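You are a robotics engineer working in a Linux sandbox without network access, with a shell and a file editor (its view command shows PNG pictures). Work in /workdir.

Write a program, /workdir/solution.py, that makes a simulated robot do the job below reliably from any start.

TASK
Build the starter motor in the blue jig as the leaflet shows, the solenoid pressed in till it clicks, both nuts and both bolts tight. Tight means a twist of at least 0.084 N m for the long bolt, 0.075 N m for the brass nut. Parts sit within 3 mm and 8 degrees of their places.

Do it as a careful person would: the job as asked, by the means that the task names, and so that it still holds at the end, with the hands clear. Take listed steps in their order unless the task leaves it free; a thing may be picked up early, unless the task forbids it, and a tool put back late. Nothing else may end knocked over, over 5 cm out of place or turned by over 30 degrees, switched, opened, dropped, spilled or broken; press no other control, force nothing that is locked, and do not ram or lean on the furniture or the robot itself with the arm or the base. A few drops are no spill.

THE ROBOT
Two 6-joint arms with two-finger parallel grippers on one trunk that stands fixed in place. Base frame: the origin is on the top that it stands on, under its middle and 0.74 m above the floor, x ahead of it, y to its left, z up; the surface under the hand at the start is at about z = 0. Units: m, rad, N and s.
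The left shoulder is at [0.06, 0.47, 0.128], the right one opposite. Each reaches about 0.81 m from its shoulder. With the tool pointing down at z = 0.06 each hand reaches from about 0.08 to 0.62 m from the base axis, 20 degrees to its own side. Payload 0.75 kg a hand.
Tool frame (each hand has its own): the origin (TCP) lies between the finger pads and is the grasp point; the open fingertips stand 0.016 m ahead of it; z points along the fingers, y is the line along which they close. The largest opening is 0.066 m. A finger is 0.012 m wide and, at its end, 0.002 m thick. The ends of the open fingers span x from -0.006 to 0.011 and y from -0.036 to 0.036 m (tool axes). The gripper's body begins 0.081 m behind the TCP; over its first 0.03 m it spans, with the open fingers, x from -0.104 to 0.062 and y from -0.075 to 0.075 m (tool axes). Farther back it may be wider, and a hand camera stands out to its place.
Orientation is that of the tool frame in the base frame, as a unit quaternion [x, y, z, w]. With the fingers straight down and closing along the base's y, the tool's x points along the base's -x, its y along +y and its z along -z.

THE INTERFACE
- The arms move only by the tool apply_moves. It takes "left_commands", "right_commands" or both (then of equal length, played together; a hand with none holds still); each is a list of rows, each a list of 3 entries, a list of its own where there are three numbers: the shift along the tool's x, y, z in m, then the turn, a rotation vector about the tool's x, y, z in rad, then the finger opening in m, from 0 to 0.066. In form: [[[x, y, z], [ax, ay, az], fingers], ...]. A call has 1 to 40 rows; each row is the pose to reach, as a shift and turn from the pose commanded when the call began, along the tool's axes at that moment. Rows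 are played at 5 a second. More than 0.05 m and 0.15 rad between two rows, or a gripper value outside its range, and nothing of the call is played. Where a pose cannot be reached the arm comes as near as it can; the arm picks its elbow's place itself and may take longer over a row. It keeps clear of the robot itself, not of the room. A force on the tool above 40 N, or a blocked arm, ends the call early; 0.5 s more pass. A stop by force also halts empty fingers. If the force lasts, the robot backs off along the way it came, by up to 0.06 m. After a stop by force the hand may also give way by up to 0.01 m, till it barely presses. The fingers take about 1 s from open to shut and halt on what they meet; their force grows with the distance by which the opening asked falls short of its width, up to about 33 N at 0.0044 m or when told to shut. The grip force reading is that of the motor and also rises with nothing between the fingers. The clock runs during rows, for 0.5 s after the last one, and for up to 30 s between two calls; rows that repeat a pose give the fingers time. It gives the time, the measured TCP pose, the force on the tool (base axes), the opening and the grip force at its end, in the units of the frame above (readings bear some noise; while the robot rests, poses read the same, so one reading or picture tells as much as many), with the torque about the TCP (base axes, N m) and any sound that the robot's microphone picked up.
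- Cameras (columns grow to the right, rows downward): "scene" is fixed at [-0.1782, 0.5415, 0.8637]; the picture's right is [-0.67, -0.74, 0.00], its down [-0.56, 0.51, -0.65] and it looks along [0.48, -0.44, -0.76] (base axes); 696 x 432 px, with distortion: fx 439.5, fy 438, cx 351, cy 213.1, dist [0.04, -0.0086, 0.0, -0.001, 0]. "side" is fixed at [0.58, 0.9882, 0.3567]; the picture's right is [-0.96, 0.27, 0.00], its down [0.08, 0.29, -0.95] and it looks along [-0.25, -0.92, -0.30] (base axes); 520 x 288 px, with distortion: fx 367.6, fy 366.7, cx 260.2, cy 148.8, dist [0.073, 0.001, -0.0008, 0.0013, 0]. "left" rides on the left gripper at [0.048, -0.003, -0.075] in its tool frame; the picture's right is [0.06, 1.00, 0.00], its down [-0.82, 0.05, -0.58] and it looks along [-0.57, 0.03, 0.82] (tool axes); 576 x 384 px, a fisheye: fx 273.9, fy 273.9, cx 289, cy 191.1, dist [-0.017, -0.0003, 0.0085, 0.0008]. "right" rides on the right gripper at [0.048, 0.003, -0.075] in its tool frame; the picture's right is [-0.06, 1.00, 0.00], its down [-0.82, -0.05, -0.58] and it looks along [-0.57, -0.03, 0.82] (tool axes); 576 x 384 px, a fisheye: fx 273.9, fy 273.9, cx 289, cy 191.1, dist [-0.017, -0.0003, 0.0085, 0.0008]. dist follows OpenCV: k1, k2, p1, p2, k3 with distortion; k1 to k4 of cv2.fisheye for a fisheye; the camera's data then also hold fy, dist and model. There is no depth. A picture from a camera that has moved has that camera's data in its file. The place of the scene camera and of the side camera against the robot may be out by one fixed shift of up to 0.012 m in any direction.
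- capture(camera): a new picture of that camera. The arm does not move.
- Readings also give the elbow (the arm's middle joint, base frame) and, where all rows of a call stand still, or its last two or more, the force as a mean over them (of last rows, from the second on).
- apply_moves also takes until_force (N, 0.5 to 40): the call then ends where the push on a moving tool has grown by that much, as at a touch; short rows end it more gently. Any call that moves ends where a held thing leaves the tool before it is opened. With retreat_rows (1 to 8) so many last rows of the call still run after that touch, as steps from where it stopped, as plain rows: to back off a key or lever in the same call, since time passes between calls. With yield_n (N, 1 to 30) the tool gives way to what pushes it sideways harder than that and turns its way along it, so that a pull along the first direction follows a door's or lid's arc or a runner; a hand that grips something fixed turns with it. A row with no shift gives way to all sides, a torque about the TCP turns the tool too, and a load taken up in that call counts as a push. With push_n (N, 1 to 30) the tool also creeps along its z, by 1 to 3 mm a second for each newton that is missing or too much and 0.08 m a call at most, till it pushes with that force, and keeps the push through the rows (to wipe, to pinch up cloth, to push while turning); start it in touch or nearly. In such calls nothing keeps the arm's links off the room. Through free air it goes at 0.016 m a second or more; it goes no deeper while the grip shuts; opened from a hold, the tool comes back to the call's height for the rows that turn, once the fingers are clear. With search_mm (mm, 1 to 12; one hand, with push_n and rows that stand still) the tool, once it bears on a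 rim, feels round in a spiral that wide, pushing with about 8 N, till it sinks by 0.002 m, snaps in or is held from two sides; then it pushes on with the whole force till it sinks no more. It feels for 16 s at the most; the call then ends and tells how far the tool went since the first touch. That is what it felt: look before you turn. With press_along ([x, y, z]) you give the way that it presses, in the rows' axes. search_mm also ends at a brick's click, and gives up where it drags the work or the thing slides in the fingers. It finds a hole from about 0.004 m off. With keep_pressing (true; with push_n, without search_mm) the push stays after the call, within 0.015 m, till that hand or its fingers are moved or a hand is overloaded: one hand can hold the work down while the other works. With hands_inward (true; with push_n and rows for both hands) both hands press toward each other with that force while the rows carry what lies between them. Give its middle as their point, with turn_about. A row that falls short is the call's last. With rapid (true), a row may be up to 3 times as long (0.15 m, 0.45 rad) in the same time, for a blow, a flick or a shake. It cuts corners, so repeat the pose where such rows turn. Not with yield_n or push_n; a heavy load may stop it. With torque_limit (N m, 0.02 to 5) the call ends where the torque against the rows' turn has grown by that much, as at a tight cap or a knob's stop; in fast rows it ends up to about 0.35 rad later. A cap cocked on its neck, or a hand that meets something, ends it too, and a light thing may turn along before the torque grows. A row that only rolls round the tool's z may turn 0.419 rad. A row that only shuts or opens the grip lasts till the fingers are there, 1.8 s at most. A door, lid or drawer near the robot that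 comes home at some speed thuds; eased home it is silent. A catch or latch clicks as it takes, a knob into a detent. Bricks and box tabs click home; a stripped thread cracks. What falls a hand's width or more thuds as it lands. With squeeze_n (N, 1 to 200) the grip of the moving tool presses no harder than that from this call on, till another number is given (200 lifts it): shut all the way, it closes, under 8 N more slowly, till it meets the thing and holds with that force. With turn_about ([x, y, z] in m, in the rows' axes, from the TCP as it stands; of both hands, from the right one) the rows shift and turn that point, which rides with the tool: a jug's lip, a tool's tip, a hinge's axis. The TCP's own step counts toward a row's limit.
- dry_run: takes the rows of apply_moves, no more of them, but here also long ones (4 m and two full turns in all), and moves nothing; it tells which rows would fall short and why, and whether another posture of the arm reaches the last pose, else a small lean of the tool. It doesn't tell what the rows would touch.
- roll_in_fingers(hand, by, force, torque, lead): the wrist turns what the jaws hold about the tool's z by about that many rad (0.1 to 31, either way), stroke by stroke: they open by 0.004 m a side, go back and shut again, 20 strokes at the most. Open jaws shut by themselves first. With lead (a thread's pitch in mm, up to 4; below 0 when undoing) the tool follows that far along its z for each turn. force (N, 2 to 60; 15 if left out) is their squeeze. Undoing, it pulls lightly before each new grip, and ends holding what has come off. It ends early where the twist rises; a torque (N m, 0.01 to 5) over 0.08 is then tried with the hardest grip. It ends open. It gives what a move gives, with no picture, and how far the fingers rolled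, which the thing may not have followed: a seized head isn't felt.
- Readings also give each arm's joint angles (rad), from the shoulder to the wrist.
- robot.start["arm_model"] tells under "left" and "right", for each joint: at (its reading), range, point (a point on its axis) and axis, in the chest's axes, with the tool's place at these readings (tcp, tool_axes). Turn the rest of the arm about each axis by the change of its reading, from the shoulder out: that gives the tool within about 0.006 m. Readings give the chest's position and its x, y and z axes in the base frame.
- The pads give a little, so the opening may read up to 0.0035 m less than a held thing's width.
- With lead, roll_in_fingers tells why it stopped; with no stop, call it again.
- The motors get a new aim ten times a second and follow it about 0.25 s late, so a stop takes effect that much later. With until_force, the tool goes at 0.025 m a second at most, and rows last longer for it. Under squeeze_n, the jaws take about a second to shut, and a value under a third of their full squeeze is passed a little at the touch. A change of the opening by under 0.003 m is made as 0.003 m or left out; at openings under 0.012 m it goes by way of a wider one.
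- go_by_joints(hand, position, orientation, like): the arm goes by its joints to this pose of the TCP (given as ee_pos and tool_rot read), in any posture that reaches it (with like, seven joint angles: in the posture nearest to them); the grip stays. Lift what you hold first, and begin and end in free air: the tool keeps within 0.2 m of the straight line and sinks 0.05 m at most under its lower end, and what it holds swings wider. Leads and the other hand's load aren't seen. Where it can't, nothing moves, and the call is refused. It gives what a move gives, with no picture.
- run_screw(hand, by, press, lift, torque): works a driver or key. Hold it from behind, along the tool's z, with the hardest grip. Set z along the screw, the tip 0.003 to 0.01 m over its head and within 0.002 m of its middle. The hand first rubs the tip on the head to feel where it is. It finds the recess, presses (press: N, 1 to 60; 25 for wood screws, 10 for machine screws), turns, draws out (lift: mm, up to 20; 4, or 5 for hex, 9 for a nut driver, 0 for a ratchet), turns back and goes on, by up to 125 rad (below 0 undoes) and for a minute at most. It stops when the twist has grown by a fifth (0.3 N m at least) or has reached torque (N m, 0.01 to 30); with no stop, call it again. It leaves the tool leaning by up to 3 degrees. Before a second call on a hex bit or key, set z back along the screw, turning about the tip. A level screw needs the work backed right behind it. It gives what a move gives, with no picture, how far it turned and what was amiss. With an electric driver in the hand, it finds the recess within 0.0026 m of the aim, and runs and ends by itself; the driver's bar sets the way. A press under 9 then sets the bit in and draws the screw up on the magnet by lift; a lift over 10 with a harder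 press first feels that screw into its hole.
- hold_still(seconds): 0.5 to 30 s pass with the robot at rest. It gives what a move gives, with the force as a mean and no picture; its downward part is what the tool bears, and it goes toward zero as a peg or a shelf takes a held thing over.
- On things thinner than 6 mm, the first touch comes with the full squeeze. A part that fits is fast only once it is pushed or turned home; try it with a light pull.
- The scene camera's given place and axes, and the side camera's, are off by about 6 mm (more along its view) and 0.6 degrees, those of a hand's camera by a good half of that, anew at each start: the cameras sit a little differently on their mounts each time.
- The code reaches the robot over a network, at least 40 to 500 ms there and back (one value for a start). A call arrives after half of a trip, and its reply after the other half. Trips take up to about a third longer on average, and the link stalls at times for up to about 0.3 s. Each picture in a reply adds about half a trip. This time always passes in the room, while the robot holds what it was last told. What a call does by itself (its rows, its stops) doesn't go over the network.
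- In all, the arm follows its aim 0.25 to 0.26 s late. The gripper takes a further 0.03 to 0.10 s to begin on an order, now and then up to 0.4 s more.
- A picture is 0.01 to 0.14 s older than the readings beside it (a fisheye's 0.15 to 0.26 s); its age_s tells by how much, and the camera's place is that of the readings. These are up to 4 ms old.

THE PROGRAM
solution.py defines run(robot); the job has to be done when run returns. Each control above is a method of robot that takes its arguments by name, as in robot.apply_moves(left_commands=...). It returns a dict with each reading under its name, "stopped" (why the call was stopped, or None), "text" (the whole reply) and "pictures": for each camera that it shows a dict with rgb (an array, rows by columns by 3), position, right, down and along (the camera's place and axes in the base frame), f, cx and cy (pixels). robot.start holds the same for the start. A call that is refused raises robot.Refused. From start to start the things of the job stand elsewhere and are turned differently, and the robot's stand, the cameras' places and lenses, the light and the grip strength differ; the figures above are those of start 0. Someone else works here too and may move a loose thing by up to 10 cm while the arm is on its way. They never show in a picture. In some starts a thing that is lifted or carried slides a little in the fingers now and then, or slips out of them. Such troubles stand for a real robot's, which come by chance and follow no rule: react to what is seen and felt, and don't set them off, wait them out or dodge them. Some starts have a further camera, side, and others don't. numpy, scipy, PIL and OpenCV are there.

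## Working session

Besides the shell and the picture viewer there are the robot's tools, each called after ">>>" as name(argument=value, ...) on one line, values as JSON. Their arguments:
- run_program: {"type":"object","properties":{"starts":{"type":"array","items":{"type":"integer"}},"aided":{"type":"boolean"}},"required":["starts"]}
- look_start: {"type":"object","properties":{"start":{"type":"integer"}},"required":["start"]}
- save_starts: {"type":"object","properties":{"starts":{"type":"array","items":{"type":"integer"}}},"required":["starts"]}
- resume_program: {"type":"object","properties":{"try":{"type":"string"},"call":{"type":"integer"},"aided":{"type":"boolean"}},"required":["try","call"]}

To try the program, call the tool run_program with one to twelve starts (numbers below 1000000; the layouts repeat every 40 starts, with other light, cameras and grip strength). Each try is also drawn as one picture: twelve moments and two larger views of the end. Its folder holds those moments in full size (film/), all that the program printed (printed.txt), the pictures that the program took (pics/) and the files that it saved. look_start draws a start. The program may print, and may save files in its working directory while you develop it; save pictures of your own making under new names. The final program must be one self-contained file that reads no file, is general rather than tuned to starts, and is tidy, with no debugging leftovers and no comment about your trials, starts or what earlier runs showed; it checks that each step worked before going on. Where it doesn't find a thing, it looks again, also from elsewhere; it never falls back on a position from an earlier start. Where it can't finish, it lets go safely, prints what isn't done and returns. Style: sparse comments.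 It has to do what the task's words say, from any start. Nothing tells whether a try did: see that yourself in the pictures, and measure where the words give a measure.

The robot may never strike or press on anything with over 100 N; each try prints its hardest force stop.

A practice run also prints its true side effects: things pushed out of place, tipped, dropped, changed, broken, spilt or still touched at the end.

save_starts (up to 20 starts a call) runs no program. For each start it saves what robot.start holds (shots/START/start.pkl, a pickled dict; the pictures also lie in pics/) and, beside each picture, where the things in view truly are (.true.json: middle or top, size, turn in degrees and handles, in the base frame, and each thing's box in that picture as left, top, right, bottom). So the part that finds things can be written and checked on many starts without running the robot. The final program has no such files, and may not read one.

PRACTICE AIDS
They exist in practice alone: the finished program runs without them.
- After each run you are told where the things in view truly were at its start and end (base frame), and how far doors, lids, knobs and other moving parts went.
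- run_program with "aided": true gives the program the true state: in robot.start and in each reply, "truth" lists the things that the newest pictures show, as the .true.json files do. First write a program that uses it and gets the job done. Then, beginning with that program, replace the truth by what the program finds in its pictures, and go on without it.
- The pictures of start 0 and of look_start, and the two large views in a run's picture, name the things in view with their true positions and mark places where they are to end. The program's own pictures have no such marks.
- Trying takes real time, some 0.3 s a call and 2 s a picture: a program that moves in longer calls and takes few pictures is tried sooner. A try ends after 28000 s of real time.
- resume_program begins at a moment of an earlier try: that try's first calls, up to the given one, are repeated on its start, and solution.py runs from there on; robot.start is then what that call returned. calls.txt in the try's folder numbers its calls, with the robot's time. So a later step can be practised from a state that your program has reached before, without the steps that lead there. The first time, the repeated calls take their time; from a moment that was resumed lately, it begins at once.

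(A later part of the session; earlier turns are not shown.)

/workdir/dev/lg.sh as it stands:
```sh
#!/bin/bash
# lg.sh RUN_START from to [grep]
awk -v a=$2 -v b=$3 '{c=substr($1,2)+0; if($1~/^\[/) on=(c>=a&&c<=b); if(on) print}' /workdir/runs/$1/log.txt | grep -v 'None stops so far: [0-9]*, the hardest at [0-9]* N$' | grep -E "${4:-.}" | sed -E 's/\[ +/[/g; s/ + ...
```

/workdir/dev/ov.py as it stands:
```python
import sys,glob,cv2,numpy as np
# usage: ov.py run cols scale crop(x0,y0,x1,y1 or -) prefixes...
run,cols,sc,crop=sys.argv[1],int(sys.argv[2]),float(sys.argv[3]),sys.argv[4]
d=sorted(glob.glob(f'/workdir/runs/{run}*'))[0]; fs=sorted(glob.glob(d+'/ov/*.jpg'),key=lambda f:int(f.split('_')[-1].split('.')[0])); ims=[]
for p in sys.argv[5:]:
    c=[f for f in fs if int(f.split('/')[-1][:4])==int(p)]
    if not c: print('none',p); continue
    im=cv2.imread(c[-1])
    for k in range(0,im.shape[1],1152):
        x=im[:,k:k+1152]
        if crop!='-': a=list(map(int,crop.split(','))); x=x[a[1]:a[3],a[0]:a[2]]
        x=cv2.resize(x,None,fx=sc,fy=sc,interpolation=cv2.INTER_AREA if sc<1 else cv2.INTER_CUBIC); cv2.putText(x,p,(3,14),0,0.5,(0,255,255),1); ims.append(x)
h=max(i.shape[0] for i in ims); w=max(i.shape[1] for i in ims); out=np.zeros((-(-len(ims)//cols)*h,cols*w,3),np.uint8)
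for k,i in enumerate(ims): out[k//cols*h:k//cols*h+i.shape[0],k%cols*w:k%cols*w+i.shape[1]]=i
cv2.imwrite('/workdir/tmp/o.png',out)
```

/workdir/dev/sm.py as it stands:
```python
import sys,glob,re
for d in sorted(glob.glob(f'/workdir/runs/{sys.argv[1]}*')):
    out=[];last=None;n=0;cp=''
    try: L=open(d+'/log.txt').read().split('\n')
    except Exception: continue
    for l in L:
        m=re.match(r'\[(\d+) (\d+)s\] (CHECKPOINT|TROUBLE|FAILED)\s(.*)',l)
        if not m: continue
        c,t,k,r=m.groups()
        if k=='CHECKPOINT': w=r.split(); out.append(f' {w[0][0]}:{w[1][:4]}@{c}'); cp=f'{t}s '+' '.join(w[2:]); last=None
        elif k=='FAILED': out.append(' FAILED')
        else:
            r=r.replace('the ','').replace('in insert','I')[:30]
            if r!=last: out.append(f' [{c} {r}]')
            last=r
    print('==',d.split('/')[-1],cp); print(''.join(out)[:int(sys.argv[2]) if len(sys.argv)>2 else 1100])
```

```bash
cd /workdir; cat src/j_screws.py; python3 dev/sm.py 053 900
```

```text
# ---------------------------------------------------------------- nuts and bolts

class Thread:
    """A screw's pitch, the fingers' gap on its flats and on its flange, and the height for the fingertips, in mm."""

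    def __init__(self, *sizes):
        self.pitch, self.flats, self.flange, self.hold = np.array(sizes) * MM


THREADS = {'nut': Thread(1.25, 12.3, 16.4, 4), 'bolt': Thread(0.8, 9.5, 12.9, 128.4)}
ENGAGED, LOOSE = 0.007, 0.0195
TWIST = 0.12


class Screwing:
    """Runs a screw down and tightens it with strokes of the wrist, telling its height by counting the turns."""

    def __init__(self, fitter, seat):
        self.fitter, self.room, self.screw, self.seat = fitter, fitter.room, seat.thing, seat
        self.thread, self.arm, self.slant = THREADS[seat.name], None, None
        self.left, self.higher, self.stalls, self.misses = ENGAGED, 0.0, 0, 0

    @property
    def height(self):
        return max(self.left, 0) + self.higher

    @property
    def place(self):
        return shift(*self.seat.at(-ENGAGED)[:3, 3]) @ shift(z=self.height)

    def posture(self, arm, slant, back=0.0):
        """Joint angles that put the wrist's axis through the screw's flats."""
        flats = self.place @ shift(z=self.thread.hold + 0.002)
        return arm.solve(flats @ slant @ shift(z=0.002 - TIP - back - arm.tip[2, 3]) @ arm.tip)

    def window(self, arm, slant):
        """The best span for the wrist, one that keeps the fingers free and near level: its merit and both ends."""
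        angles = np.linspace(-2.9, 2.9, 59)
        q = np.c_[np.tile(self.posture(arm, slant, 0.003)[:5], (len(angles), 1)), angles]
        free = np.min([self.room.clearance(arm, q, gap, 0.003, [self.screw], np.zeros((0, 4)))
                       for gap in (self.thread.flange, LOOSE)], 0)
        rocking = np.abs(arm.frames(q)[-1][:, 2, 1])
        merit = np.minimum(np.minimum(free / 0.003, (0.33 - rocking) / 0.12), 1)
        return max((merit[i:j + 1].min() + 0.25 * np.log(j - i) - 0.003 * abs(angles[i] - arm.q[5]), angles[i], angles[j])
                   for i in range(len(angles)) for j in range(i + 6, min(i + 47, len(angles))))

    def choose_hand(self):
        """Takes the hand and the slant that have the best window with the least lean and a bent elbow."""
        tilts, ways = (a.ravel() for a in np.meshgrid(np.arange(0, 33, 2) * DEG, AZIMUTHS * DEG, indexing='ij'))
        slants, options = spin(2, ways) @ spin(1, tilts) @ spin(2, -ways) @ DOWN, []
        for arm in self.room.arms:
            arm.forget()
            q = np.array([self.posture(arm, slants, back) for back in (0, 0.015)]) * [1, 1, 1, 1, 1, 0]
            score = np.where(slack(q).min(0) > 0.02, -tilts - 2 * np.maximum(0.9 - q[0, :, 2], 0) ** 2, -np.inf)
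            for _ in range(5):
                k = score.argmax()
                if np.isfinite(score[k]):
                    options.append((score[k] + 0.3 * self.window(arm, shift(z=-self.height) @ slants[k])[0], arm, slants[k]))
                score[slants[:, :3, 2] @ slants[k, :3, 2] > np.cos(4.5 * DEG)] = -np.inf
        if not options:
            raise Trouble(f'neither hand can turn the {self.screw.name}')
        _, self.arm, self.slant = max(options, key=lambda option: option[0])
        log('driver', self.arm.name, lean_of(self.slant @ DOWN) / DEG, self.posture(self.arm, self.slant)[2], np.array(self.window(self.arm, self.slant)) * [10, 57, 57])

    def look(self):
        """Finds where the hand stands to the motor."""
        guess = Guess(self.place @ rz(heading(self.screw.T[:3, 0])), (0.0003, 0.0003, 0.002), (0.003, 0.003, 0.3))
        sights = self.fitter.study([View(self.arm)], {self.screw: [guess]}, self.seat.socket)
        log('  look', self.left / MM, self.higher / MM, tw(inv(self.place) @ guess.T)[:3], agreement(sights, self.screw), dev_screw(self.screw))
        self.screw.T = self.place @ rz(heading(guess.T[:3, 0]))
        if agreement(sights) < 0.25:
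            self.arm.forget()
            raise Trouble("the motor isn't where it was")

    def centre(self):
        arm = self.arm
        for _ in range(3):
            q = np.r_[self.posture(arm, self.slant)[:5], arm.q[5]]
            miss = (arm.frames(q)[-1] - arm.tool)[:3, 3]
            log('  centre', miss / MM)
            if norm(miss * [1, 1, 0.7]) < 0.001:
                break
            arm.follow([q], 0.03)

    def feel(self):
        """The fingers' gap tells whether they hold the flats, or are too low or too high for that."""
        gap, thread = self.arm.gap, self.thread
        if gap < thread.flats - 0.0012:
            self.higher, self.misses = max(self.higher - 0.0012, -0.0015 - max(self.left, 0)), self.misses + 1
            raise Trouble(f'the fingers came off the {self.screw.name}')
        if gap > thread.flange + 0.002:
            raise Trouble(f'the fingers met something beside the {self.screw.name}')
        self.misses, self.higher = 0, self.higher + 0.0004 if gap > thread.flange - 0.0009 else 0.96 * self.higher

    def open_fingers(self):
        for _ in range(2):
            if self.arm.gap < LOOSE - 0.0015 or self.arm.opening < LOOSE:
                self.arm.relax(LOOSE, squeeze_n=200)

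    def twist_home(self, last):
        """Turns on slowly with the hardest grip; tells whether the twist stopped that twice running."""
        arm, stops = self.arm, 0
        arm.set_fingers(0, squeeze_n=200)
        while stops == 1 or not stops and arm.aimed[5] < last - 0.05:
            free = arm.roll(min(max(last, arm.q[5] + 0.3), JOINT_HIGH[5] + 0.1), 0.04, TWIST)
            log('  tighten', free, arm.q[5] / DEG, arm.gap / MM, arm.torque[2])
            self.feel()
            stops = 0 if free else stops + 1
        return stops == 2

    def stroke(self, short):
        """Takes the screw anew and turns it; tells whether it came tight."""
        arm, per_radian = self.arm, self.thread.pitch / (2 * np.pi)
        _, first, last = self.window(arm, self.slant)
        if not arm.roll(first, 0.4, 0.12):
            raise Trouble('the open fingers caught on something')
        self.centre()
        last = min(last, first + (self.left - short) / per_radian + 0.1) if short else last
        near = self.left - (last - first) * per_radian < 0.0008
        arm.relax(0, squeeze_n=18 if near else 10)
        log('  grip', arm.gap / MM, arm.force)
        self.feel()
        start = arm.q[5]
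        try:
            tight = not arm.roll(last, 0.12 if near else 0.4, 0.06) and self.twist_home(last)
        finally:
            self.left -= (arm.q[5] - start) * per_radian * (arm.gap > self.thread.flats - 0.0012)
        log('stroke', first / DEG, last / DEG, (arm.q[5] - start) / DEG, tight, arm.gap / MM, arm.force, self.left / MM, (arm.tool[2, 3] - TIP - self.place[2, 3] - self.thread.hold) / MM)
        self.feel()
        self.open_fingers()
        self.stalls = self.stalls + 1 if tight else 0
        return tight

    def run(self, short=0.0):
        """Tells whether the screw is home and tight, or as far short of that as asked."""
        self.choose_hand()
        arm, room = self.arm, self.room
        over = np.r_[self.posture(arm, self.slant, 0.015)[:5], self.window(arm, self.slant)[1]]
        room.make_way(arm, [over, np.r_[over[:5], over[5] + 2], np.r_[over[:5], over[5] + 4]])
        arm.set_fingers(LOOSE + 0.004)
        room.travel(arm, over)
        self.look()
        try:
            self.centre()
            arm.set_fingers(LOOSE)
            looked = np.inf
            while self.left > (short or -ENGAGED):
                if self.left < looked - 0.002:
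                    self.look()
                    looked = self.left
                if self.stroke(short):
                    if self.left > 0.002 and self.stalls < 3:
                        raise Trouble(f'the {self.screw.name} stalled early')
                    return True
            return bool(short)
        finally:
            self.open_fingers()
            arm.go(arm.tool @ shift(z=-0.025), 0.06)
            self.screw.T = self.place @ rz(heading(self.screw.T[:3, 0]))
== 053_start103 1648s rss 376 1131 real 1575 wait 1070 cpu 289
 p:nose@146 p:pini@187 p:ring@227 p:carr@263 [275 fingers missed carrier] p:plan@352 p:plan@382 p:plan@417 p:bear@452 p:arma@483 p:barr@518 p:plun@581 p:sole@619 c:sole@690 FAILED p:brus@752 [756 no free way for right arm] FAILED p:nut@903 [964 right arm can't reach along th] [967 nut isn't where it was] [1061 left arm can't reach along tha] [1067 nut isn't where it was] [1095 no grasp was found for nut] FAILED p:nut@1131 [1138 no grasp was found for nut]
== 053_start120 2251s real 2287 wait 1847 cpu 235
 p:nose@91 p:pini@131 p:ring@187 p:carr@218 [238 fingers missed carrier] [241 carrier isn't where it was] [271 I carrier slipped out of finge] [271 carrier slipped out of fingers] p:plan@328 p:plan@369 [374 planet isn't where it was] p:plan@421 p:bear@463 p:arma@498 p:barr@537 p:plun@602 p:sole@642 c:sole@720 FAILED p:brus@785 p:nut@838 t:nut@879 [900 right wrist was stopped] [919 fingers came off nut] p:nut@957 t:nut@993 p:cove@1063 p:bolt@1112 p:bolt@1171 s:bolt@1223 t:bolt@1276 t:bolt@1332 e:1350@1350
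== 053_start122 2294s real 2310 wait 1937 cpu 193
 p:nose@91 p:pini@132 [145 fingers missed pinion] p:ring@194 p:carr@224 p:plan@289 p:plan@325 p:plan@361 p:bear@397 p:arma@429 p:barr@465 p:plun@543 p:sole@582 c:sole@635 p:brus@681 p:nut@729 [732 nut is turned otherwise than i] t:nut@791 [813 right wrist was stopped] [858 fingers came off nut] p:nut@922 t:nut@961 [983 fingers came off nut] p:cove@1054 p:bolt@1114 p:bolt@1183 s:bolt@1249 t:bolt@1301 [1369 left wrist was stopped] t:bolt@1402 e:1420@1420
== 053_start81 1487s rss 359 849 real 1219 wait 836 cpu 214
 p:nose@91 p:pini@166 p:ring@216 p:carr@252 p:plan@307 [356 fingers missed planet] [377 I planet slipped out of finger] [377 planet slipped out of fingers] [403 fingers missed planet] [467 I planet has slid too far in f] [470 I planet slipped out of finger] [470 planet slipped out of fingers] [484 planet isn't where it was] [555 I planet has slid too far in f] [593 I planet slipped out of finger] [593 planet slipped out of fingers] [609 planet isn't where it was] [629 no grasp was found for planet] [663 fingers missed planet] FAILED p:plan@674 [687 planet isn't where it was] [694 no grasp was found for planet] [706 planet isn't where it was] [741 no grasp was found for planet] [767 planet isn't where it was] [830 no grasp was found for planet] [849 planet isn't where it was] FAILED p:plan@849 [860 planet isn't where it was] [871 no grasp was found for planet] [882 planet isn't where it w
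== 053_start84 2806s rss 354 1700 real 3167 wait 2759 cpu 243
 p:nose@92 p:pini@135 p:ring@177 p:carr@211 p:plan@260 p:plan@339 p:plan@374 p:bear@407 p:arma@438 p:barr@475 p:plun@559 p:sole@599 c:sole@650 p:brus@669 p:nut@718 [734 I no free way for right arm] t:nut@765 [810 fingers came off nut] [830 right wrist was stopped] [864 fingers came off nut] [880 right wrist was stopped] p:nut@898 t:nut@951 p:cove@1016 p:bolt@1069 p:bolt@1442 s:bolt@1561 t:bolt@1618 [1636 left wrist was stopped] t:bolt@1700 [1712 left wrist was stopped]
== 053_start86 2116s real 2099 wait 1652 cpu 231
 p:nose@93 p:pini@131 p:ring@188 p:carr@225 p:plan@279 p:plan@338 p:plan@373 p:bear@406 p:arma@446 p:barr@489 p:plun@556 p:sole@593 c:sole@645 p:brus@664 p:nut@717 t:nut@754 p:nut@834 t:nut@882 p:cove@950 p:bolt@1003 p:bolt@1074 [1087 bolt slipped out of fingers] [1164 bolt is turned otherwise than ] s:bolt@1222 t:bolt@1290 t:bolt@1366 e:1384@1384
== 053_start87 2429s real 2570 wait 2186 cpu 208
 p:nose@91 p:pini@137 [140 pinion isn't where it was] p:ring@191 p:carr@235 p:plan@289 p:plan@329 p:plan@367 p:bear@401 p:arma@435 p:barr@489 p:plun@551 [554 plunger is turned otherwise th] p:sole@613 c:sole@664 p:brus@792 p:nut@869 t:nut@901 p:nut@968 t:nut@1003 p:cove@1064 p:bolt@1110 p:bolt@1201 s:bolt@1267 t:bolt@1325 t:bolt@1397 e:1413@1413
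== 053_start91 2360s real 2322 wait 1906 cpu 233
 p:nose@91 p:pini@133 p:ring@202 p:carr@238 p:plan@293 p:plan@329 p:plan@367 p:bear@414 p:arma@459 p:barr@503 p:plun@563 p:sole@599 c:sole@656 p:brus@678 p:nut@729 t:nut@765 p:nut@843 t:nut@879 p:cove@942 p:bolt@992 p:bolt@1070 s:bolt@1218 t:bolt@1277 [1342 right wrist was stopped] t:bolt@1412 e:1429@1429
```

```bash
cd /workdir; W=200 dev/lg.sh 053_start120 640 790
```

```text
[642 1010s] study l[-0.1 0.4 0.4] 0.64 r[-0.8 -0.1 -1.2] 0.66 motor [-0. 0.1]
[642 1010s] inspect plunger [0.3 -0.3 0.3 -0.5 0. 0.2] 0.60 0.60
[642 1010s] TRUTH [('nose casting', [0.323, 0.055, 0.079], -90.0, 0), ('solenoid plunger', [0.325, 0.006, 0.106], 87.0, 0)]
[642 1010s] CHECKPOINT place solenoid rss 363 642 real 916 wait 548 cpu 168
[647 1020s] turn solenoid [52 52 37 34 19 16 1 18 20 20 24 29 36 38 36 18 20 16 14 21 23 24 28 53]
[647 1020s] examine solenoid 2 [0.2 -0.2 -0.2 -0.1 0.2 -0.7] 0.48 91.99
[647 1020s] plan right [np.int64(13), np.int64(20)] True -1.73 -1.10 [0. 20.]
[650 1028s] locate solenoid [-0.4 -0.1 0.1] [-0.1 -0.5 0.3] tool [-0.4 -0.1 0.3 -0.1 0. -0.1] 0.55
[653 1031s] locate solenoid [0.1 0.1 0. ] [-0.3 -0.3 0. ] tool [0.1 -0. 0.1 -0. 0. -0. ] 0.51
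[655 1034s] at grasp [-0.4 -0.5 -0.1 -0. -0. -0. ] [7.1 5.1 -3. ]
[658 1038s] gap 52.40 53.00 25.70 [0.6 0.4 -0.1 0.1 -0.2 -0.1]
[660 1040s] held solenoid [-0.1 0.1 0. 0. -0.4 -0.1] 0.64 0.64 -0.00 
[660 1040s] insert -0.08 [0. 6.]
[661 1042s] route False 19 tilt 92.16 [0.7 0.5 1.5 0.2 1.8 -0.2] [0.8 0.3 1.5 0.9 1. -1.3] 0.23
[665 1047s] held solenoid [0.5 0.1 -0.1 -0.1 -0.1 -0.7] 0.65 0.65 -0.00 
[665 1047s] study r[0.8 -0.6 -0.1] 0.69 l[1.9 0.5 -0.5] 0.63 motor [0.4 -0.5]
[665 1047s] over solenoid [0.3 0. -0. -0.1 0.2 -0.9] 0.64 0.60 [('est-true', array([-0.4, -0.3, 1.1]), 2, 2.0)]
[665 1047s] gate [-3.6 -1.3 13.6] [-1.6 1.2 -2. ]
[671 1054s] held solenoid [0.2 0.1 -0. 0.2 -0.5 -0.1] 0.66 0.66 0.00 
[671 1054s] study r[-0.3 -0.1 0.1] 0.66 l[1.3 0.5 0.1] 0.65 motor [0.1 0. ]
[671 1054s] over solenoid [0.1 0. 0. 0.1 -0.3 0.2] 0.66 0.58 [('est-true', array([-1.2, -0.2, 1.6]), 0, 0.2)]
[671 1054s] gate [-1.6 -1.9 1.2] [-0.2 -0.1 0.3]
[678 1060s] held solenoid [0. -0. -0. -0. -0.2 -0.3] 0.68 0.68 -0.00 
[678 1060s] study r[-0.1 0.2 0.3] 0.64 l[0.8 0.3 -0. ] 0.63 motor [0. 0.1]
[678 1060s] over solenoid [-0.1 -0.1 0. -0. -0. -0.2] 0.68 0.62 [('est-true', array([-1.2, -0.1, 1.7]), 1, 0.5)]
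[678 1060s] gate [-1. -0.2 3.3] [0.4 0.3 0.2]
[683 1067s] lower 14.01 [0.8 0.4 2.9] [-0.1 -0.1 -3. ] 52.40
[684 1068s] lower 8.45 [0.2 0.3 2.3] [-0.2 0.8 -2.4] 52.40
[685 1070s] lower 0.00 [0. 0.3 2.6] [0.9 -0.2 -2.5] 52.40
[687 1070s] held solenoid [0.4 0.2 -0.1 0.1 -0.3 -0.3] 0.67 0.67 0.00 
[687 1070s] study r[0.6 -0.1 -0.2] 0.67 l[0.8 0.3 -0.1] 0.65 motor [-0.1 -0. ]
[687 1070s] over solenoid [0.4 0.2 -0.1 0.1 -0.3 0.4] 0.67 0.58 [('est-true', array([-0.2, -0.5, 0.7]), 1, 0.5)]
[687 1070s] gate [0.2 0.5 2.2] [-0.1 0.5 0.5]
[689 1073s] lower 5.32 [0.4 0.4 2.2] [-0.3 -1.1 -3. ] 52.40
[690 1074s] lower 0.00 [0.1 0.6 4.3] [1.1 -0.8 1. ] 52.40
[691 1076s] pressed [-0.3 2.3 4.6] [0.2 -2.1 3.7] 52.40
[691 1076s] caught 4.57 [0. 0.]
[694 1077s] held solenoid [2.4 0.6 0.1 0.7 -3. -0.6] 0.69 0.69 0.00 
[694 1077s] study r[0.3 -0.3 0.3] 0.70 l[0.5 0.1 0.2] 0.66 motor [0.2 -0.1]
[694 1077s] over solenoid [2.3 0.5 0.1 0.6 -2.8 -0.5] 0.68 0.57 [('est-true', array([-0.3, -0.5, 0.8]), 3, 2.9)]
[694 1077s] gate [2. -0.3 -1.2] [0.3 -2.9 -0.2]
[698 1080s] held solenoid [0.1 0. -0.1 0.1 -0.3 -0.3] 0.69 0.69 0.00 
[698 1080s] study r[-0.1 -0. -0. ] 0.67 l[0.2 -0. -0.1] 0.67 motor [0. 0.2]
[698 1080s] over solenoid [0. 0. -0.1 0.1 -0.2 0.1] 0.68 0.56 [('est-true', array([-0.1, -0.8, 1.1]), 0, 0.0)]
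[698 1080s] gate [-0.1 -0.3 -1. ] [0. 0. 0.2]
[699 1083s] lower 0.00 [0.1 0.4 4.3] [-0.5 -1. -2.4] 52.40
[700 1084s] pressed [-0.3 1.6 4.3] [-0.6 -3.7 1.8] 52.40
[700 1084s] caught 4.33 [0. 0.]
[706 1090s] lower 4.85 [0.8 0.5 2.7] [0.1 1.3 -3. ] 52.20
[707 1092s] lower 0.00 [0.8 0.7 4.2] [-0.2 -3.2 1.3] 52.20
[708 1093s] pressed [0.4 2.3 4.4] [-0.4 -3.9 4.6] 52.20
[708 1093s] caught 4.41 [-0.2 0.7]
[714 1100s] lower 0.00 [-0.7 1.1 4.8] [0.1 1.2 -2.4] 52.20
[715 1101s] pressed [0.1 1.6 2. ] [1. 2.5 -1.2] 52.20
[715 1101s] down [-1.1 -0.5 2. 0.2 1. 0.5]
[720 1105s] study l[0.8 -0. -0.4] 0.67 r[0.1 0.8 -0.1] 0.56 motor [-0.2 0.2]
[720 1105s] inspect solenoid [0.3 0.3 0.2 0. 0.3 0.5] 0.59 0.60
[720 1105s] TRUTH [('nose casting', [0.323, 0.055, 0.079], -90.0, 0), ('new solenoid', [0.325, 0.006, 0.154], -90.0, 0)]
[720 1105s] CHECKPOINT click solenoid rss 363 720 real 1007 wait 632 cpu 174
[723 1115s] study l[-0.1 -0. 0.4] 0.68 motor [-0.5 -0.8]
[726 1120s] poise -0.48 [-0.5 -2.4 -2.3 0. -0.2 -0.1]
[730 1126s] study r[0.1 -0.7 -0.8] 0.59 motor [-0. 0.5]
[734 1134s] reply apply_moves None heard: snap
[735 1136s] poise -0.47 [-1.5 3.9 -2. 0.3 0.8 -0.9]
[745 1157s] study l[0.2 -0. 0.6] 0.72 motor [-0.3 -0.4]
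[750 1164s] poise -0.48 [0.6 -2.1 -1.3 0.1 -0. 0.1]
[754 1174s] study r[-0.8 -0.7 -0.3] 0.60 motor [-0. 0.8]
[759 1181s] poise -0.47 [-0.6 0.6 -2.7 -0.1 0.2 -0.1]
[769 1200s] study l[0.1 -0.4 0.2] 0.71 motor [-0.3 -0.4]
[771 1204s] poise -0.48 [-0.1 -2.3 -2.3 -0.2 -0.1 -0.2]
[775 1214s] study r[-1.1 -0.5 -0.3] 0.59 motor [0.2 0.4]
[779 1221s] poise -0.46 [-1.1 0.5 -3.2 -0.1 0.1 0. ]
[785 1238s] FAILED click solenoid the solenoid didn't click
[785 1238s] TRUTH [('nose casting', [0.323, 0.055, 0.079], -91.0, 0), ('new solenoid', [0.324, 0.006, 0.153], -90.0, 0)]
[785 1238s] CHECKPOINT place brushes rss 363 785 real 1256 wait 879 cpu 176
```

```bash
cd /workdir; cat dev/hook.py; ls runs/053_start120 | head -30
```

```text
# ---- dev hooks
import pickle, time, os, sys, io, traceback
np.set_printoptions(precision=1, suppress=True, linewidth=170)
import collections
NAMES=collections.defaultdict(str,{'nose casting':'nose','pinion clutch':'pinion','ring gear':'ring','planet carrier':'carrier','planet gear':'planet','bearing plate':'bearing','armature':'armature','magnet barrel':'barrel','solenoid plunger':'plunger','brush plate':'brushes','brush cover':'cover','new solenoid':'solenoid','long bolt':'bolt','brass nut':'nut','square block':'pad','bolt block':'stand'})
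class Dev: calls=0; t0=time.time(); simt=0; truth=[]; n=0; wait=0; log=None; pics=True; met=set(); all={}
def log(*a):
    if Dev.log is None: Dev.log=open('log.txt','a')
    print(f'[{Dev.calls} {Dev.simt:.0f}s]',*[f'{x:.2f}' if isinstance(x,float) else x for x in a],file=Dev.log,flush=True)
def tw(T): x=untwist(T); return np.r_[x[:3]/MM,x[3:]/DEG]
class Proxy:
    def __init__(s,r): s._r=r; s.start=r.start; s.Refused=r.Refused; Dev.truth=r.start.get('truth',[])
    def __getattr__(s,n):
        f=getattr(s._r,n)
        def g(**k):
            t=time.time(); r=f(**k); Dev.wait+=time.time()-t; Dev.calls+=1; Dev.simt=r.get('time',Dev.simt)
            if r.get('truth'):
                Dev.truth=r['truth']
                for t in Dev.truth:
                    Dev.all[t['name'],tuple(t['centre'])]=t
                    if t['name'] not in Dev.met: Dev.met.add(t['name']); open('met.txt','a').write(str(t)+'\n')
            odd=[l for l in r['text'].split('\n') if ('short' in l or not l.startswith(('left_','right_','time','chest','left ','right '))) and l.strip() and 'stops so far' not in l and not l.startswith('stopped')]
            if r['stopped'] or (odd and n!='capture'): log('  reply',n,r['stopped'],' | '.join(odd)[:400])
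            return r
        return g
class Pk(pickle.Pickler):
    def persistent_id(s,o):
        if isinstance(o,Proxy): return 'robot'
        if isinstance(o,Shape): return next(n[5:] for n in list(globals()) if n.startswith('make_') and n[5:] in Dev.shapes and shape_of(n[5:]) is o)
        if isinstance(o,type) and o.__name__ in globals() and globals()[o.__name__] is o and o.__module__==Arm.__module__: return 'class:'+o.__name__
Dev.shapes={n[5:] for n in list(globals()) if n.startswith('make_') and n!='make_way'}
def checkpoint(obj,tag):
    with open(f'state_{Dev.calls}.pkl','wb') as f: Pk(f).dump((obj,Dev.calls))
    log('CHECKPOINT',tag,Dev.calls,f'real {time.time()-Dev.t0:.0f} wait {Dev.wait:.0f} cpu {time.process_time():.0f}')
def restore(path,robot):
    u=pickle.Unpickler(open(path,'rb')); 
    class U(pickle.Unpickler):
        def persistent_load(s,k): return robot if k=='robot' else globals()[k[6:]] if k.startswith('class:') else shape_of(k)
    obj,Dev.calls=U(open(path,'rb')).load()
    if isinstance(obj,tuple): return obj
    for a in obj.room.arms: a.__dict__.setdefault('pressing',False); a.__dict__.setdefault('popped',False)
    obj.__dict__.setdefault('clicked',None); obj.room.posts[obj.room.posts[:,3]==0.19,3]=0.175
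    for t in obj.room.things: t.__dict__.setdefault('tries',0)
    for _,x in obj.todo: x.__dict__.setdefault('screwing',None)
    return obj
def overlay(sights,tag):
    pics={}
    for s in sights: pics.setdefault(id(s.picture),[]).append(s)
    Dev.n+=1; out=[]
    for ss in pics.values():
        pic=ss[0].picture; im=cv2.resize((255*(pic.rgb/255.)**0.75).astype(np.uint8),None,fx=2,fy=2,interpolation=cv2.INTER_CUBIC)
        for s in ss:
            if len(s.k)<1: continue
            uv=((pic.pixels(apply(s.relative(),s.shape.points[s.k]))+0.25)*2).round().astype(int); uv=uv[((uv>=0)&(uv<pic.size*2-1)).all(1)]
            c=(255,0,0) if any(isinstance(l,Guess) for l in s.place) else (0,255,0)
            im[uv[:,1],uv[:,0]]=c; im[uv[:,1],uv[:,0]+1]=c; im[uv[:,1]+1,uv[:,0]]=c
        out.append(im[:768,:1152])
    if out: os.makedirs('ov',exist_ok=True); cv2.imwrite(f'ov/{Dev.calls:04d}_{Dev.n}{tag}.jpg',np.hstack(out)[:,:,::-1],[1,88])
_fit=fit
def fit(sights,guesses,*a,**k):
    _fit(sights,guesses,*a,**k)
    if Dev.pics: overlay(sights,'')
_learn=Room.learn
def learn(self,views):
    _learn(self,views); r=np.array([tw(inv(v.arm.frames(v.q)[-1])@v.tool.T) for v in views]); log('learn',len(views),np.sqrt((r**2).mean(0)),'trunk',tw(twist(self.errors[36:]))[[0,1,5]])
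Room.learn=learn
def truepose(t):
    sh=shape_of(NAMES[t['name']]); R=rz(t['yaw']*DEG)
    if t['name']=='brush plate': R=R@turn(-t['tilt']*DEG*np.cross(EZ,unit((*EYE,0))))
    return pose(t['centre'])@R@pose(-sh.middle)

_route=Room.route
def route(self,arm,goal,level,*a):
    t=time.process_time(); p=_route(self,arm,goal,level,*a)
    if arm.held: T=arm.frames(p)[-1]@arm.grip; log('route',level,len(p),'tilt',float(np.arccos(np.clip(T[:,2,2],-1,1)).max()/DEG),arm.q,goal,time.process_time()-t)
    return p
Room.route=route

WEIGH=True
def weigh(arm,T):
    if not WEIGH or PARTS[arm.held.name].weight<1: return
    fs=[]
    for z in (0.03,0.0,0.03,0.0): arm.go(shift(z=z)@T,0.06); fs.append(arm.force[2])
    log('weigh',arm.held.name,np.array(fs),np.mean(fs))

def dev_screw(s): return [(t['centre'][2],t['yaw']) for t in Dev.truth if NAMES[t['name']]==s.name and norm(t['centre']-s.middle)<0.016]

def dev_true(room,thing,T):
    n=[t for t in Dev.truth if t['name']=='nose casting']; mine=room.named('nose')
    if n and mine and mine[0].seated: Dev.off=mine[0].middle-n[0]['centre']
    m=apply(T,thing.shape.middle)-getattr(Dev,'off',0)
    return [('est-true',(m-t['centre'])/MM,t['tilt'],round(lean_of(T)/DEG,1)) for t in Dev.truth if NAMES[t['name']]==thing.name and norm(t['centre']-m)<0.02]
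Dev.tried=[]
calls.txt
film
film.png
log.txt
met.txt
ov
pics
printed.txt
solution.py
state_1063.pkl
state_1112.pkl
state_1171.pkl
state_1223.pkl
state_1276.pkl
state_131.pkl
state_1332.pkl
state_1350.pkl
state_187.pkl
state_218.pkl
state_328.pkl
state_369.pkl
state_421.pkl
state_463.pkl
state_498.pkl
state_537.pkl
state_602.pkl
state_642.pkl
state_720.pkl
state_785.pkl
state_838.pkl
```

```bash
cd /workdir; W=200 dev/lg.sh 053_start87 650 795; echo; W=200 dev/lg.sh 053_start122 625 683
```

```text
[650 1030s] lower 13.52 [-0.5 -0. 1.1] [1.2 -0.1 -3.3] 51.70
[651 1032s] lower 7.33 [-0.3 0.3 2.7] [1.4 0.2 -2. ] 51.70
[652 1033s] lower 0.00 [0.4 0.3 1.5] [0.8 -0.4 -2.3] 51.70
[654 1033s] held solenoid [-0.2 0.1 -0. 0.1 0.1 0.1] 0.60 0.60 0.00 
[654 1033s] study r[-0.2 -0.2 -0. ] 0.67 l[0.1 -0.4 0.4] 0.65 motor [-0.1 -0.1]
[654 1033s] over solenoid [0. -0. 0. -0. 0. -0.1] 0.59 0.65 [('est-true', array([0.7, -0.1, 1.8]), 0, 0.4)]
[654 1033s] gate [-0.4 0.4 1.4] [0.2 0.4 0.1]
[657 1038s] lower 5.27 [-0.1 -0.1 0.4] [0.8 -0.1 -2.6] 51.70
[658 1040s] lower 0.00 [0.4 -0.1 1.2] [1.7 -0.5 -2.9] 51.70
[659 1041s] pressed [0.6 0.4 0.3] [-0.1 -2.1 3.4] 51.70
[659 1041s] down [-0.4 0.6 0.3 -0.3 0.5 -0.3]
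[664 1045s] study l[0.2 -0.4 0.5] 0.66 r[0.2 0.6 0.2] 0.64 motor [0.1 -0.6]
[664 1045s] inspect solenoid [0.6 1. 0.5 -0.1 0. -0.8] 0.67 0.67
[664 1045s] TRUTH [('nose casting', [0.323, -0.045, 0.079], -91.0, 0), ('new solenoid', [0.324, -0.095, 0.154], -92.0, 0)]
[664 1045s] CHECKPOINT click solenoid rss 360 664 real 900 wait 592 cpu 135
[667 1052s] study l[0.1 0.2 0.3] 0.72 motor [-0.4 -0.8]
[671 1058s] poise -0.47 [0.2 -2.2 -1.4 0.2 0.2 0.2]
[675 1068s] study r[-0.9 -0.5 -0.1] 0.63 motor [-0. 1.]
[678 1075s] reply apply_moves None heard: snap
[680 1079s] reply apply_moves stopped in row 7 (right hand): the force on the tool passed its limit at 42 N (the readings are from after the stop); the commanded pose is now the measured one 
[680 1079s] poise -0.17 [8.2 -12.8 -21.8 3.4 -0.9 1. ]
[690 1100s] study l[0.2 0.4 0.2] 0.72 motor [0. -1.]
[694 1106s] poise -0.48 [0.7 -2.5 -2.7 0.2 0.1 -0. ]
[699 1113s] study r[-0.6 -0.7 -0.3] 0.61 motor [0.3 0.9]
[704 1121s] poise -0.16 [0.9 0.1 -2.9 -0.1 0.2 0.1]
[714 1142s] study l[0. 0.1 0.1] 0.72 motor [-0.1 -0.9]
[719 1149s] poise -0.48 [-0.4 -3.1 -2.5 0.3 -0. 0.3]
[722 1159s] reply apply_moves None heard: pop
[723 1159s] study r[-2.9 -0.6 0.1] 0.40 motor [0.1 1.4]
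[728 1167s] poise -0.16 [-1.1 -0.5 -5. 0.3 -0.5 -0. ]
[730 1173s] reply apply_moves None heard: snap
[736 1181s] study l[-0.1 0.4 0.4] 0.70 motor [0.4 -1. ]
[739 1187s] poise -0.48 [-0.8 -2.3 -2.3 0.1 -0.1 0.3]
[744 1193s] study r[-0.1 -1.1 -1.1] 0.59 motor [0.1 0.8]
[746 1198s] poise -0.16 [0.2 0.9 -2.7 0. 0.2 -0.2]
[756 1218s] study l[0.1 0.8 0.1] 0.71 motor [0. -0.7]
[759 1224s] poise -0.48 [0. -2.9 -1.4 -0. -0.1 -0. ]
[763 1234s] study r[-0.6 -1.1 -1.1] 0.55 motor [0.2 0.9]
[766 1240s] poise -0.15 [-0.3 0.5 -2.1 -0.1 0.1 -0. ]
[776 1260s] study l[-0.1 0.8 -0.1] 0.72 motor [0.1 -0.9]
[778 1264s] poise -0.48 [0.6 -2.3 -2.5 -0.2 -0.3 0. ]
[782 1275s] study r[0.5 -1.8 -0.6] 0.57 motor [0.4 0.6]
[786 1281s] poise -0.15 [0.3 -0.4 -2.7 0.1 0. 0. ]
[792 1298s] TRUTH [('nose casting', [0.324, -0.045, 0.079], -90.0, 0), ('new solenoid', [0.326, -0.094, 0.153], -89.0, 0)]
[792 1298s] CHECKPOINT place brushes rss 360 792 real 1346 wait 1034 cpu 139

[625 946s] lower 0.00 [-0.2 -0.1 0.2] [-0.8 0. -2.2] 52.40
[627 946s] held solenoid [-0.1 -0.1 -0. -0. -0. -0.3] 0.67 0.67 -0.00 
[627 946s] study r[-0.5 0. 0.4] 0.67 l[0.1 -0.1 0.1] 0.67 motor [0. -0.1]
[627 946s] over solenoid [-0. -0.1 0.1 -0.1 0.1 -0.6] 0.66 0.60 [('est-true', array([0.6, 0.1, 0.1]), 0, 0.5)]
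[627 946s] gate [-0.5 -0.3 -0.3] [-0.3 0.3 -0. ]
[628 949s] lower 5.37 [-0.4 -0.6 -0.8] [-2.9 -1.8 -3.4] 52.40
[629 950s] lower 0.00 [0.1 -0.1 1.7] [1. 1.2 -2.7] 52.40
[630 951s] pressed [-0.1 -0. -0.2] [0.6 -1. -0.1] 52.40
[630 951s] down [0. -0.1 -0.2 -0.2 0.5 0.1]
[635 956s] study l[0.2 -0.1 -0.1] 0.66 r[0.6 0.2 0.7] 0.65 motor [-0.7 0.5]
[635 956s] inspect solenoid [3.3 0.8 -0.7 -0. -2.2 -2.2] 0.54 0.64
[635 956s] TRUTH [('nose casting', [0.323, 0.055, 0.079], -90.0, 0), ('new solenoid', [0.325, 0.006, 0.154], -91.0, 0)]
[635 956s] CHECKPOINT click solenoid rss 351 635 real 845 wait 544 cpu 127
[638 962s] study l[0.3 0.3 0.5] 0.70 motor [-0.6 -0.6]
[643 969s] poise -0.48 [-0.7 -1.2 -1.7 -0.1 0. -0.1]
[647 979s] study r[1.8 -0.5 -1.6] 0.58 motor [-0. 0.5]
[652 989s] poise -0.56 [2.1 -15.3 -21.1 2.6 -1.1 0.6]
[662 1009s] study l[0.5 0.4 0.3] 0.71 motor [-0.1 -0.6]
[667 1016s] poise -0.48 [0.8 -1.9 -2.1 0. 0.1 -0.1]
[672 1023s] study r[0.9 -0.3 -1. ] 0.57 motor [0.2 0.5]
[677 1030s] poise -0.56 [-1.4 2.2 -2.1 -0.2 0.2 -0.3]
[679 1037s] reply apply_moves None heard: snap
[681 1041s] TRUTH [('nose casting', [0.323, 0.055, 0.079], -90.0, 0), ('new solenoid', [0.325, 0.006, 0.153], -90.0, 0)]
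[681 1041s] CHECKPOINT place brushes rss 351 681 real 1031 wait 728 cpu 128
```

```bash
cd /workdir; W=200 dev/lg.sh 053_start103 619 760
```

```text
[619 872s] study l[0. -0.3 -0.1] 0.60 r[-0.8 0.2 0.2] 0.67 motor [0. 0.1]
[619 872s] inspect plunger [-0.3 -0.3 -0.3 -0.5 0.6 0.5] 0.54 0.55
[619 872s] TRUTH [('nose casting', [0.323, 0.055, 0.079], -90.0, 0), ('solenoid plunger', [0.325, 0.006, 0.106], 92.0, 0)]
[619 872s] CHECKPOINT place solenoid rss 376 619 real 880 wait 498 cpu 171
[625 885s] turn solenoid [97 98 48 47 52 46 45 45 49 45 60 61 59 61 61 50 50 48 49 49 49 55 50 97]
[625 885s] examine solenoid 2 [1.1 -0.1 0.1 -0.1 -0.4 1. ] 0.64 91.40
[625 885s] plan right [np.int64(23), np.int64(29)] True -1.92 -0.90 [0. 20.]
[628 892s] locate solenoid [-0.6 -0.2 -0. ] [-0.1 0.3 -0.1] tool [-0.2 0.1 0.1 -0. -0.1 0. ] 0.66
[631 895s] locate solenoid [0.3 0.1 0.3] [0. 0.1 0.2] tool [0.4 -0.1 0.1 0. 0. -0. ] 0.68
[633 897s] at grasp [0.6 -0.3 -0.2 0.2 0. 0.1] [-0.6 -5.5 1.7]
[636 900s] gap 52.40 53.00 30.10 [0.1 -0. 0.3 0.3 -0. 0. ]
[638 902s] held solenoid [-0.3 0.1 0.3 0.1 0. -0.6] 0.59 0.59 -0.00 
[638 902s] insert -0.03 [0. 6.]
[639 906s] route False 31 tilt 93.31 [1.7 0.3 2. -1.3 1. 2.5] [1. 0.2 1.5 0.3 0.8 2.7] 0.39
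[643 912s] held solenoid [-0.5 0.1 0.2 0.1 0.4 0. ] 0.71 0.71 0.00 
[643 912s] study r[0.6 -0.4 0.7] 0.66 l[-0.5 -0.1 0.6] 0.60 motor [0.5 -0.2]
[643 912s] over solenoid [-0. -0.3 -0.1 -0.2 0.1 0.1] 0.68 0.44 [('est-true', array([-0.7, 1.3, 0.8]), 2, 1.8)]
[643 912s] gate [-4.6 -4.7 13.4] [-1. 1.6 -1.6]
[649 917s] held solenoid [-0.5 0.3 0.1 0.2 0.3 0. ] 0.70 0.70 0.00 
[649 917s] study r[0. 0.2 -0.4] 0.61 l[0.2 -0.7 0.8] 0.60 motor [0.4 0.3]
[649 917s] over solenoid [-0.1 -0.2 0. -0.1 0.1 0.1] 0.69 0.43 [('est-true', array([-1.5, 0.9, 0.9]), 1, 0.7)]
[649 917s] gate [-0.3 -0.9 1.5] [-0.5 0.5 0.2]
[653 920s] held solenoid [-0.3 0.5 0.1 0.3 0.2 -0.1] 0.71 0.71 0.00 
[653 920s] study r[-0.1 -0.2 -0.3] 0.62 l[0.4 -0.2 0.1] 0.58 motor [0.1 -0. ]
[653 920s] over solenoid [0.3 0.3 -0.1 0.2 -0.2 -0.1] 0.68 0.45 [('est-true', array([-1.4, 0.5, 1.2]), 1, 0.3)]
[653 920s] gate [0.5 0.9 0.8] [0.3 -0. -0.5]
[657 924s] lower 12.99 [1. 0.4 1.3] [-0.1 -0.3 -3.4] 52.40
[658 925s] lower 7.15 [-0.2 0.4 2.8] [-0.4 -0.3 -0.9] 52.40
[659 927s] lower 0.00 [0.4 0.5 2.2] [0.1 -0.3 -2.6] 52.40
[661 927s] held solenoid [0.3 -0.1 0.1 -0.2 -0.6 0. ] 0.70 0.70 0.00 
[661 927s] study r[-0.2 0.4 0.5] 0.71 l[0.9 -0.4 0.1] 0.59 motor [-0.1 0.1]
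[661 927s] over solenoid [0.6 0.2 -0. 0. -0.8 -0.1] 0.68 0.42 [('est-true', array([-1. , 0.3, 1.2]), 0, 0.3)]
[661 927s] gate [-0.1 1.2 1.7] [0. -0.3 0.2]
[665 931s] lower 5.07 [-0.1 0.5 1.5] [-0.3 -0.4 -1.4] 52.40
[666 933s] lower 0.00 [0.5 1.1 4.1] [-1. -1.1 -0.8] 52.40
[667 934s] pressed [1.3 4. 4.5] [0.5 -2. 7. ] 52.40
[667 934s] caught 4.50 [0. 0.]
[670 936s] held solenoid [1.6 -0.4 0.3 -0.5 -2.1 0.4] 0.73 0.73 0.00 
[670 936s] study r[0.1 -0.1 0. ] 0.79 l[0.6 -0.2 0.3] 0.61 motor [-0.2 0.1]
[670 936s] over solenoid [2. -0.4 0.2 -0.5 -2.3 0.4] 0.72 0.45 [('est-true', array([-0.7, -0.4, 0.6]), 3, 2.6)]
[670 936s] gate [2.6 -0.8 -2.3] [-0.5 -2.6 0.7]
[676 940s] held solenoid [-0.4 -0. 0.1 -0. 0.3 0. ] 0.74 0.74 -0.00 
[676 940s] study r[-0.1 0. -0.1] 0.77 l[0.1 -0.2 0.2] 0.61 motor [0.1 0.1]
[676 940s] over solenoid [0. 0.1 0. 0.1 0. -0.1] 0.73 0.45 [('est-true', array([-1. , 0.1, 1.3]), 0, 0.1)]
[676 940s] gate [-0.1 0.4 -0.6] [0.1 0. -0.2]
[677 942s] lower 0.00 [0.5 0. 4.1] [-2.5 -2.7 0.7] 52.40
[678 943s] pressed [0.8 2.1 4.5] [-1.5 -2.3 4.7] 52.40
[678 943s] caught 4.51 [0. 0.]
[683 948s] lower 4.67 [-0.1 -0.9 1.1] [-1.4 -3.6 -4.3] 52.40
[684 949s] lower 0.00 [0.6 -0.4 3.7] [0.9 0.9 -1.9] 52.40
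[685 950s] pressed [1.3 0.7 1.1] [-1.2 -1.8 2. ] 52.40
[685 950s] down [-1.6 0.9 1.1 -0.4 0.4 -0.2]
[690 954s] study l[0.5 -0.3 0.3] 0.61 r[-1.1 -0.1 -0.1] 0.73 motor [-0.2 -0.2]
[690 954s] inspect solenoid [0.8 0. -0. -0.1 0.4 0.4] 0.59 0.60
[690 954s] TRUTH [('nose casting', [0.323, 0.055, 0.079], -90.0, 0), ('new solenoid', [0.325, 0.005, 0.154], -90.0, 0)]
[690 954s] CHECKPOINT click solenoid rss 376 690 real 961 wait 569 cpu 181
[693 960s] study l[0. -1.4 0.4] 0.69 motor [-0.9 -0.3]
[696 964s] poise -0.48 [-0.7 -1.6 -2.4 -0.1 -0. 0.3]
[700 975s] study r[-0.3 -0.4 -0.6] 0.65 motor [0.2 0.2]
[705 981s] poise -0.48 [-1.2 -0.1 -3.3 -0.1 -0. -0. ]
[715 999s] study l[0. -2. 3.1] 0.71 motor [-0.1 -0.4]
[718 1003s] poise -0.48 [0.5 -2.2 -1.5 -0.1 0.2 0.2]
[722 1013s] study r[-1.9 -1.3 0.6] 0.30 motor [0.2 0.2]
[723 1014s] reply apply_moves None heard: thud
[726 1019s] poise -0.48 [-0.6 -0.1 -2.3 -0.1 0. 0.3]
[731 1031s] reply apply_moves stopped in row 2 (right hand): the force on the tool passed its limit at 42 N (the readings are from after the stop); the commanded pose is now the measured one 
[736 1037s] study l[-0.1 -1.9 0.7] 0.66 motor [-0.4 -0.2]
[738 1040s] poise -0.48 [-0. -1.7 -2.7 0.1 0.1 0.3]
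[742 1048s] study r[-1.3 -0.2 -0.9] 0.48 motor [0.2 0.4]
[746 1053s] poise -0.48 [-1. -0.4 -3.2 0.1 -0.2 0. ]
[751 1066s] reply apply_moves stopped in row 2 (right hand): the force on the tool passed its limit at 40 N (the readings are from after the stop); the commanded pose is now the measured one 
[752 1068s] FAILED click solenoid the solenoid didn't click
[752 1068s] TRUTH [('nose casting', [0.323, 0.055, 0.079], -90.0, 0), ('new solenoid', [0.19, -0.264, 0.026], 55.0, 91)]
[752 1068s] CHECKPOINT place brushes rss 376 752 real 1191 wait 797 cpu 183
[756 1078s] TROUBLE no free way for the right arm
[756 1078s] TROUBLE no free way for the right arm
[756 1078s] TROUBLE no free way for the right arm
[756 1078s] TROUBLE no free way for the right arm
```

```bash
cd /workdir; ls runs/053_start103/ov | awk -F_ '$1>=690 && $1<=752' | tr '\n' ' '; python3 dev/ov.py 053_start103 3 0.55 - 693 700 715 722 736 742; sed -n 690,752p runs/053_start103/calls.txt | cut -c1-200
```

```text
0690_186.jpg 0690_187.jpg 0693_188.jpg 0700_189.jpg 0715_190.jpg 0722_191.jpg 0736_192.jpg 0742_193.jpg 690 954.6 s capture
691 956.2 s apply_moves
692 960.1 s apply_moves
693 960.2 s capture
694 961.5 s apply_moves
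695 963.7 s apply_moves
696 964.5 s apply_moves
697 967.1 s apply_moves
698 968.3 s apply_moves
699 974.8 s apply_moves
700 974.8 s capture
701 976.1 s apply_moves
702 978.3 s apply_moves
703 979.1 s apply_moves
704 979.9 s apply_moves
705 980.6 s apply_moves
706 983.6 s apply_moves
707 986.6 s apply_moves
708 989.6 s apply_moves
709 992.5 s apply_moves
710 994.5 s apply_moves
711 996.5 s apply_moves
712 997.7 s apply_moves
713 998.5 s go_by_joints
714 999.3 s apply_moves
715 999.4 s capture
716 1000.7 s apply_moves
717 1002.6 s apply_moves
718 1003.4 s apply_moves
719 1006.0 s apply_moves
720 1011.6 s apply_moves
721 1013.3 s apply_moves
722 1013.3 s capture
723 1014.4 s apply_moves
724 1016.6 s apply_moves
725 1017.8 s apply_moves
726 1018.6 s apply_moves
727 1021.5 s apply_moves
728 1024.5 s apply_moves
729 1027.5 s apply_moves
730 1030.5 s apply_moves
731 1031.4 s apply_moves
732 1033.4 s apply_moves
733 1034.7 s apply_moves
734 1035.5 s go_by_joints
735 1036.7 s apply_moves
736 1036.7 s capture
737 1038.0 s apply_moves
738 1040.2 s apply_moves
739 1042.8 s apply_moves
740 1044.0 s apply_moves
741 1048.0 s apply_moves
742 1048.1 s capture
743 1049.4 s apply_moves
744 1051.4 s apply_moves
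745 1052.6 s apply_moves
746 1053.4 s apply_moves
747 1056.3 s apply_moves
748 1059.3 s apply_moves
749 1062.3 s apply_moves
750 1065.2 s apply_moves
751 1066.1 s apply_moves
752 1068.1 s apply_moves
```

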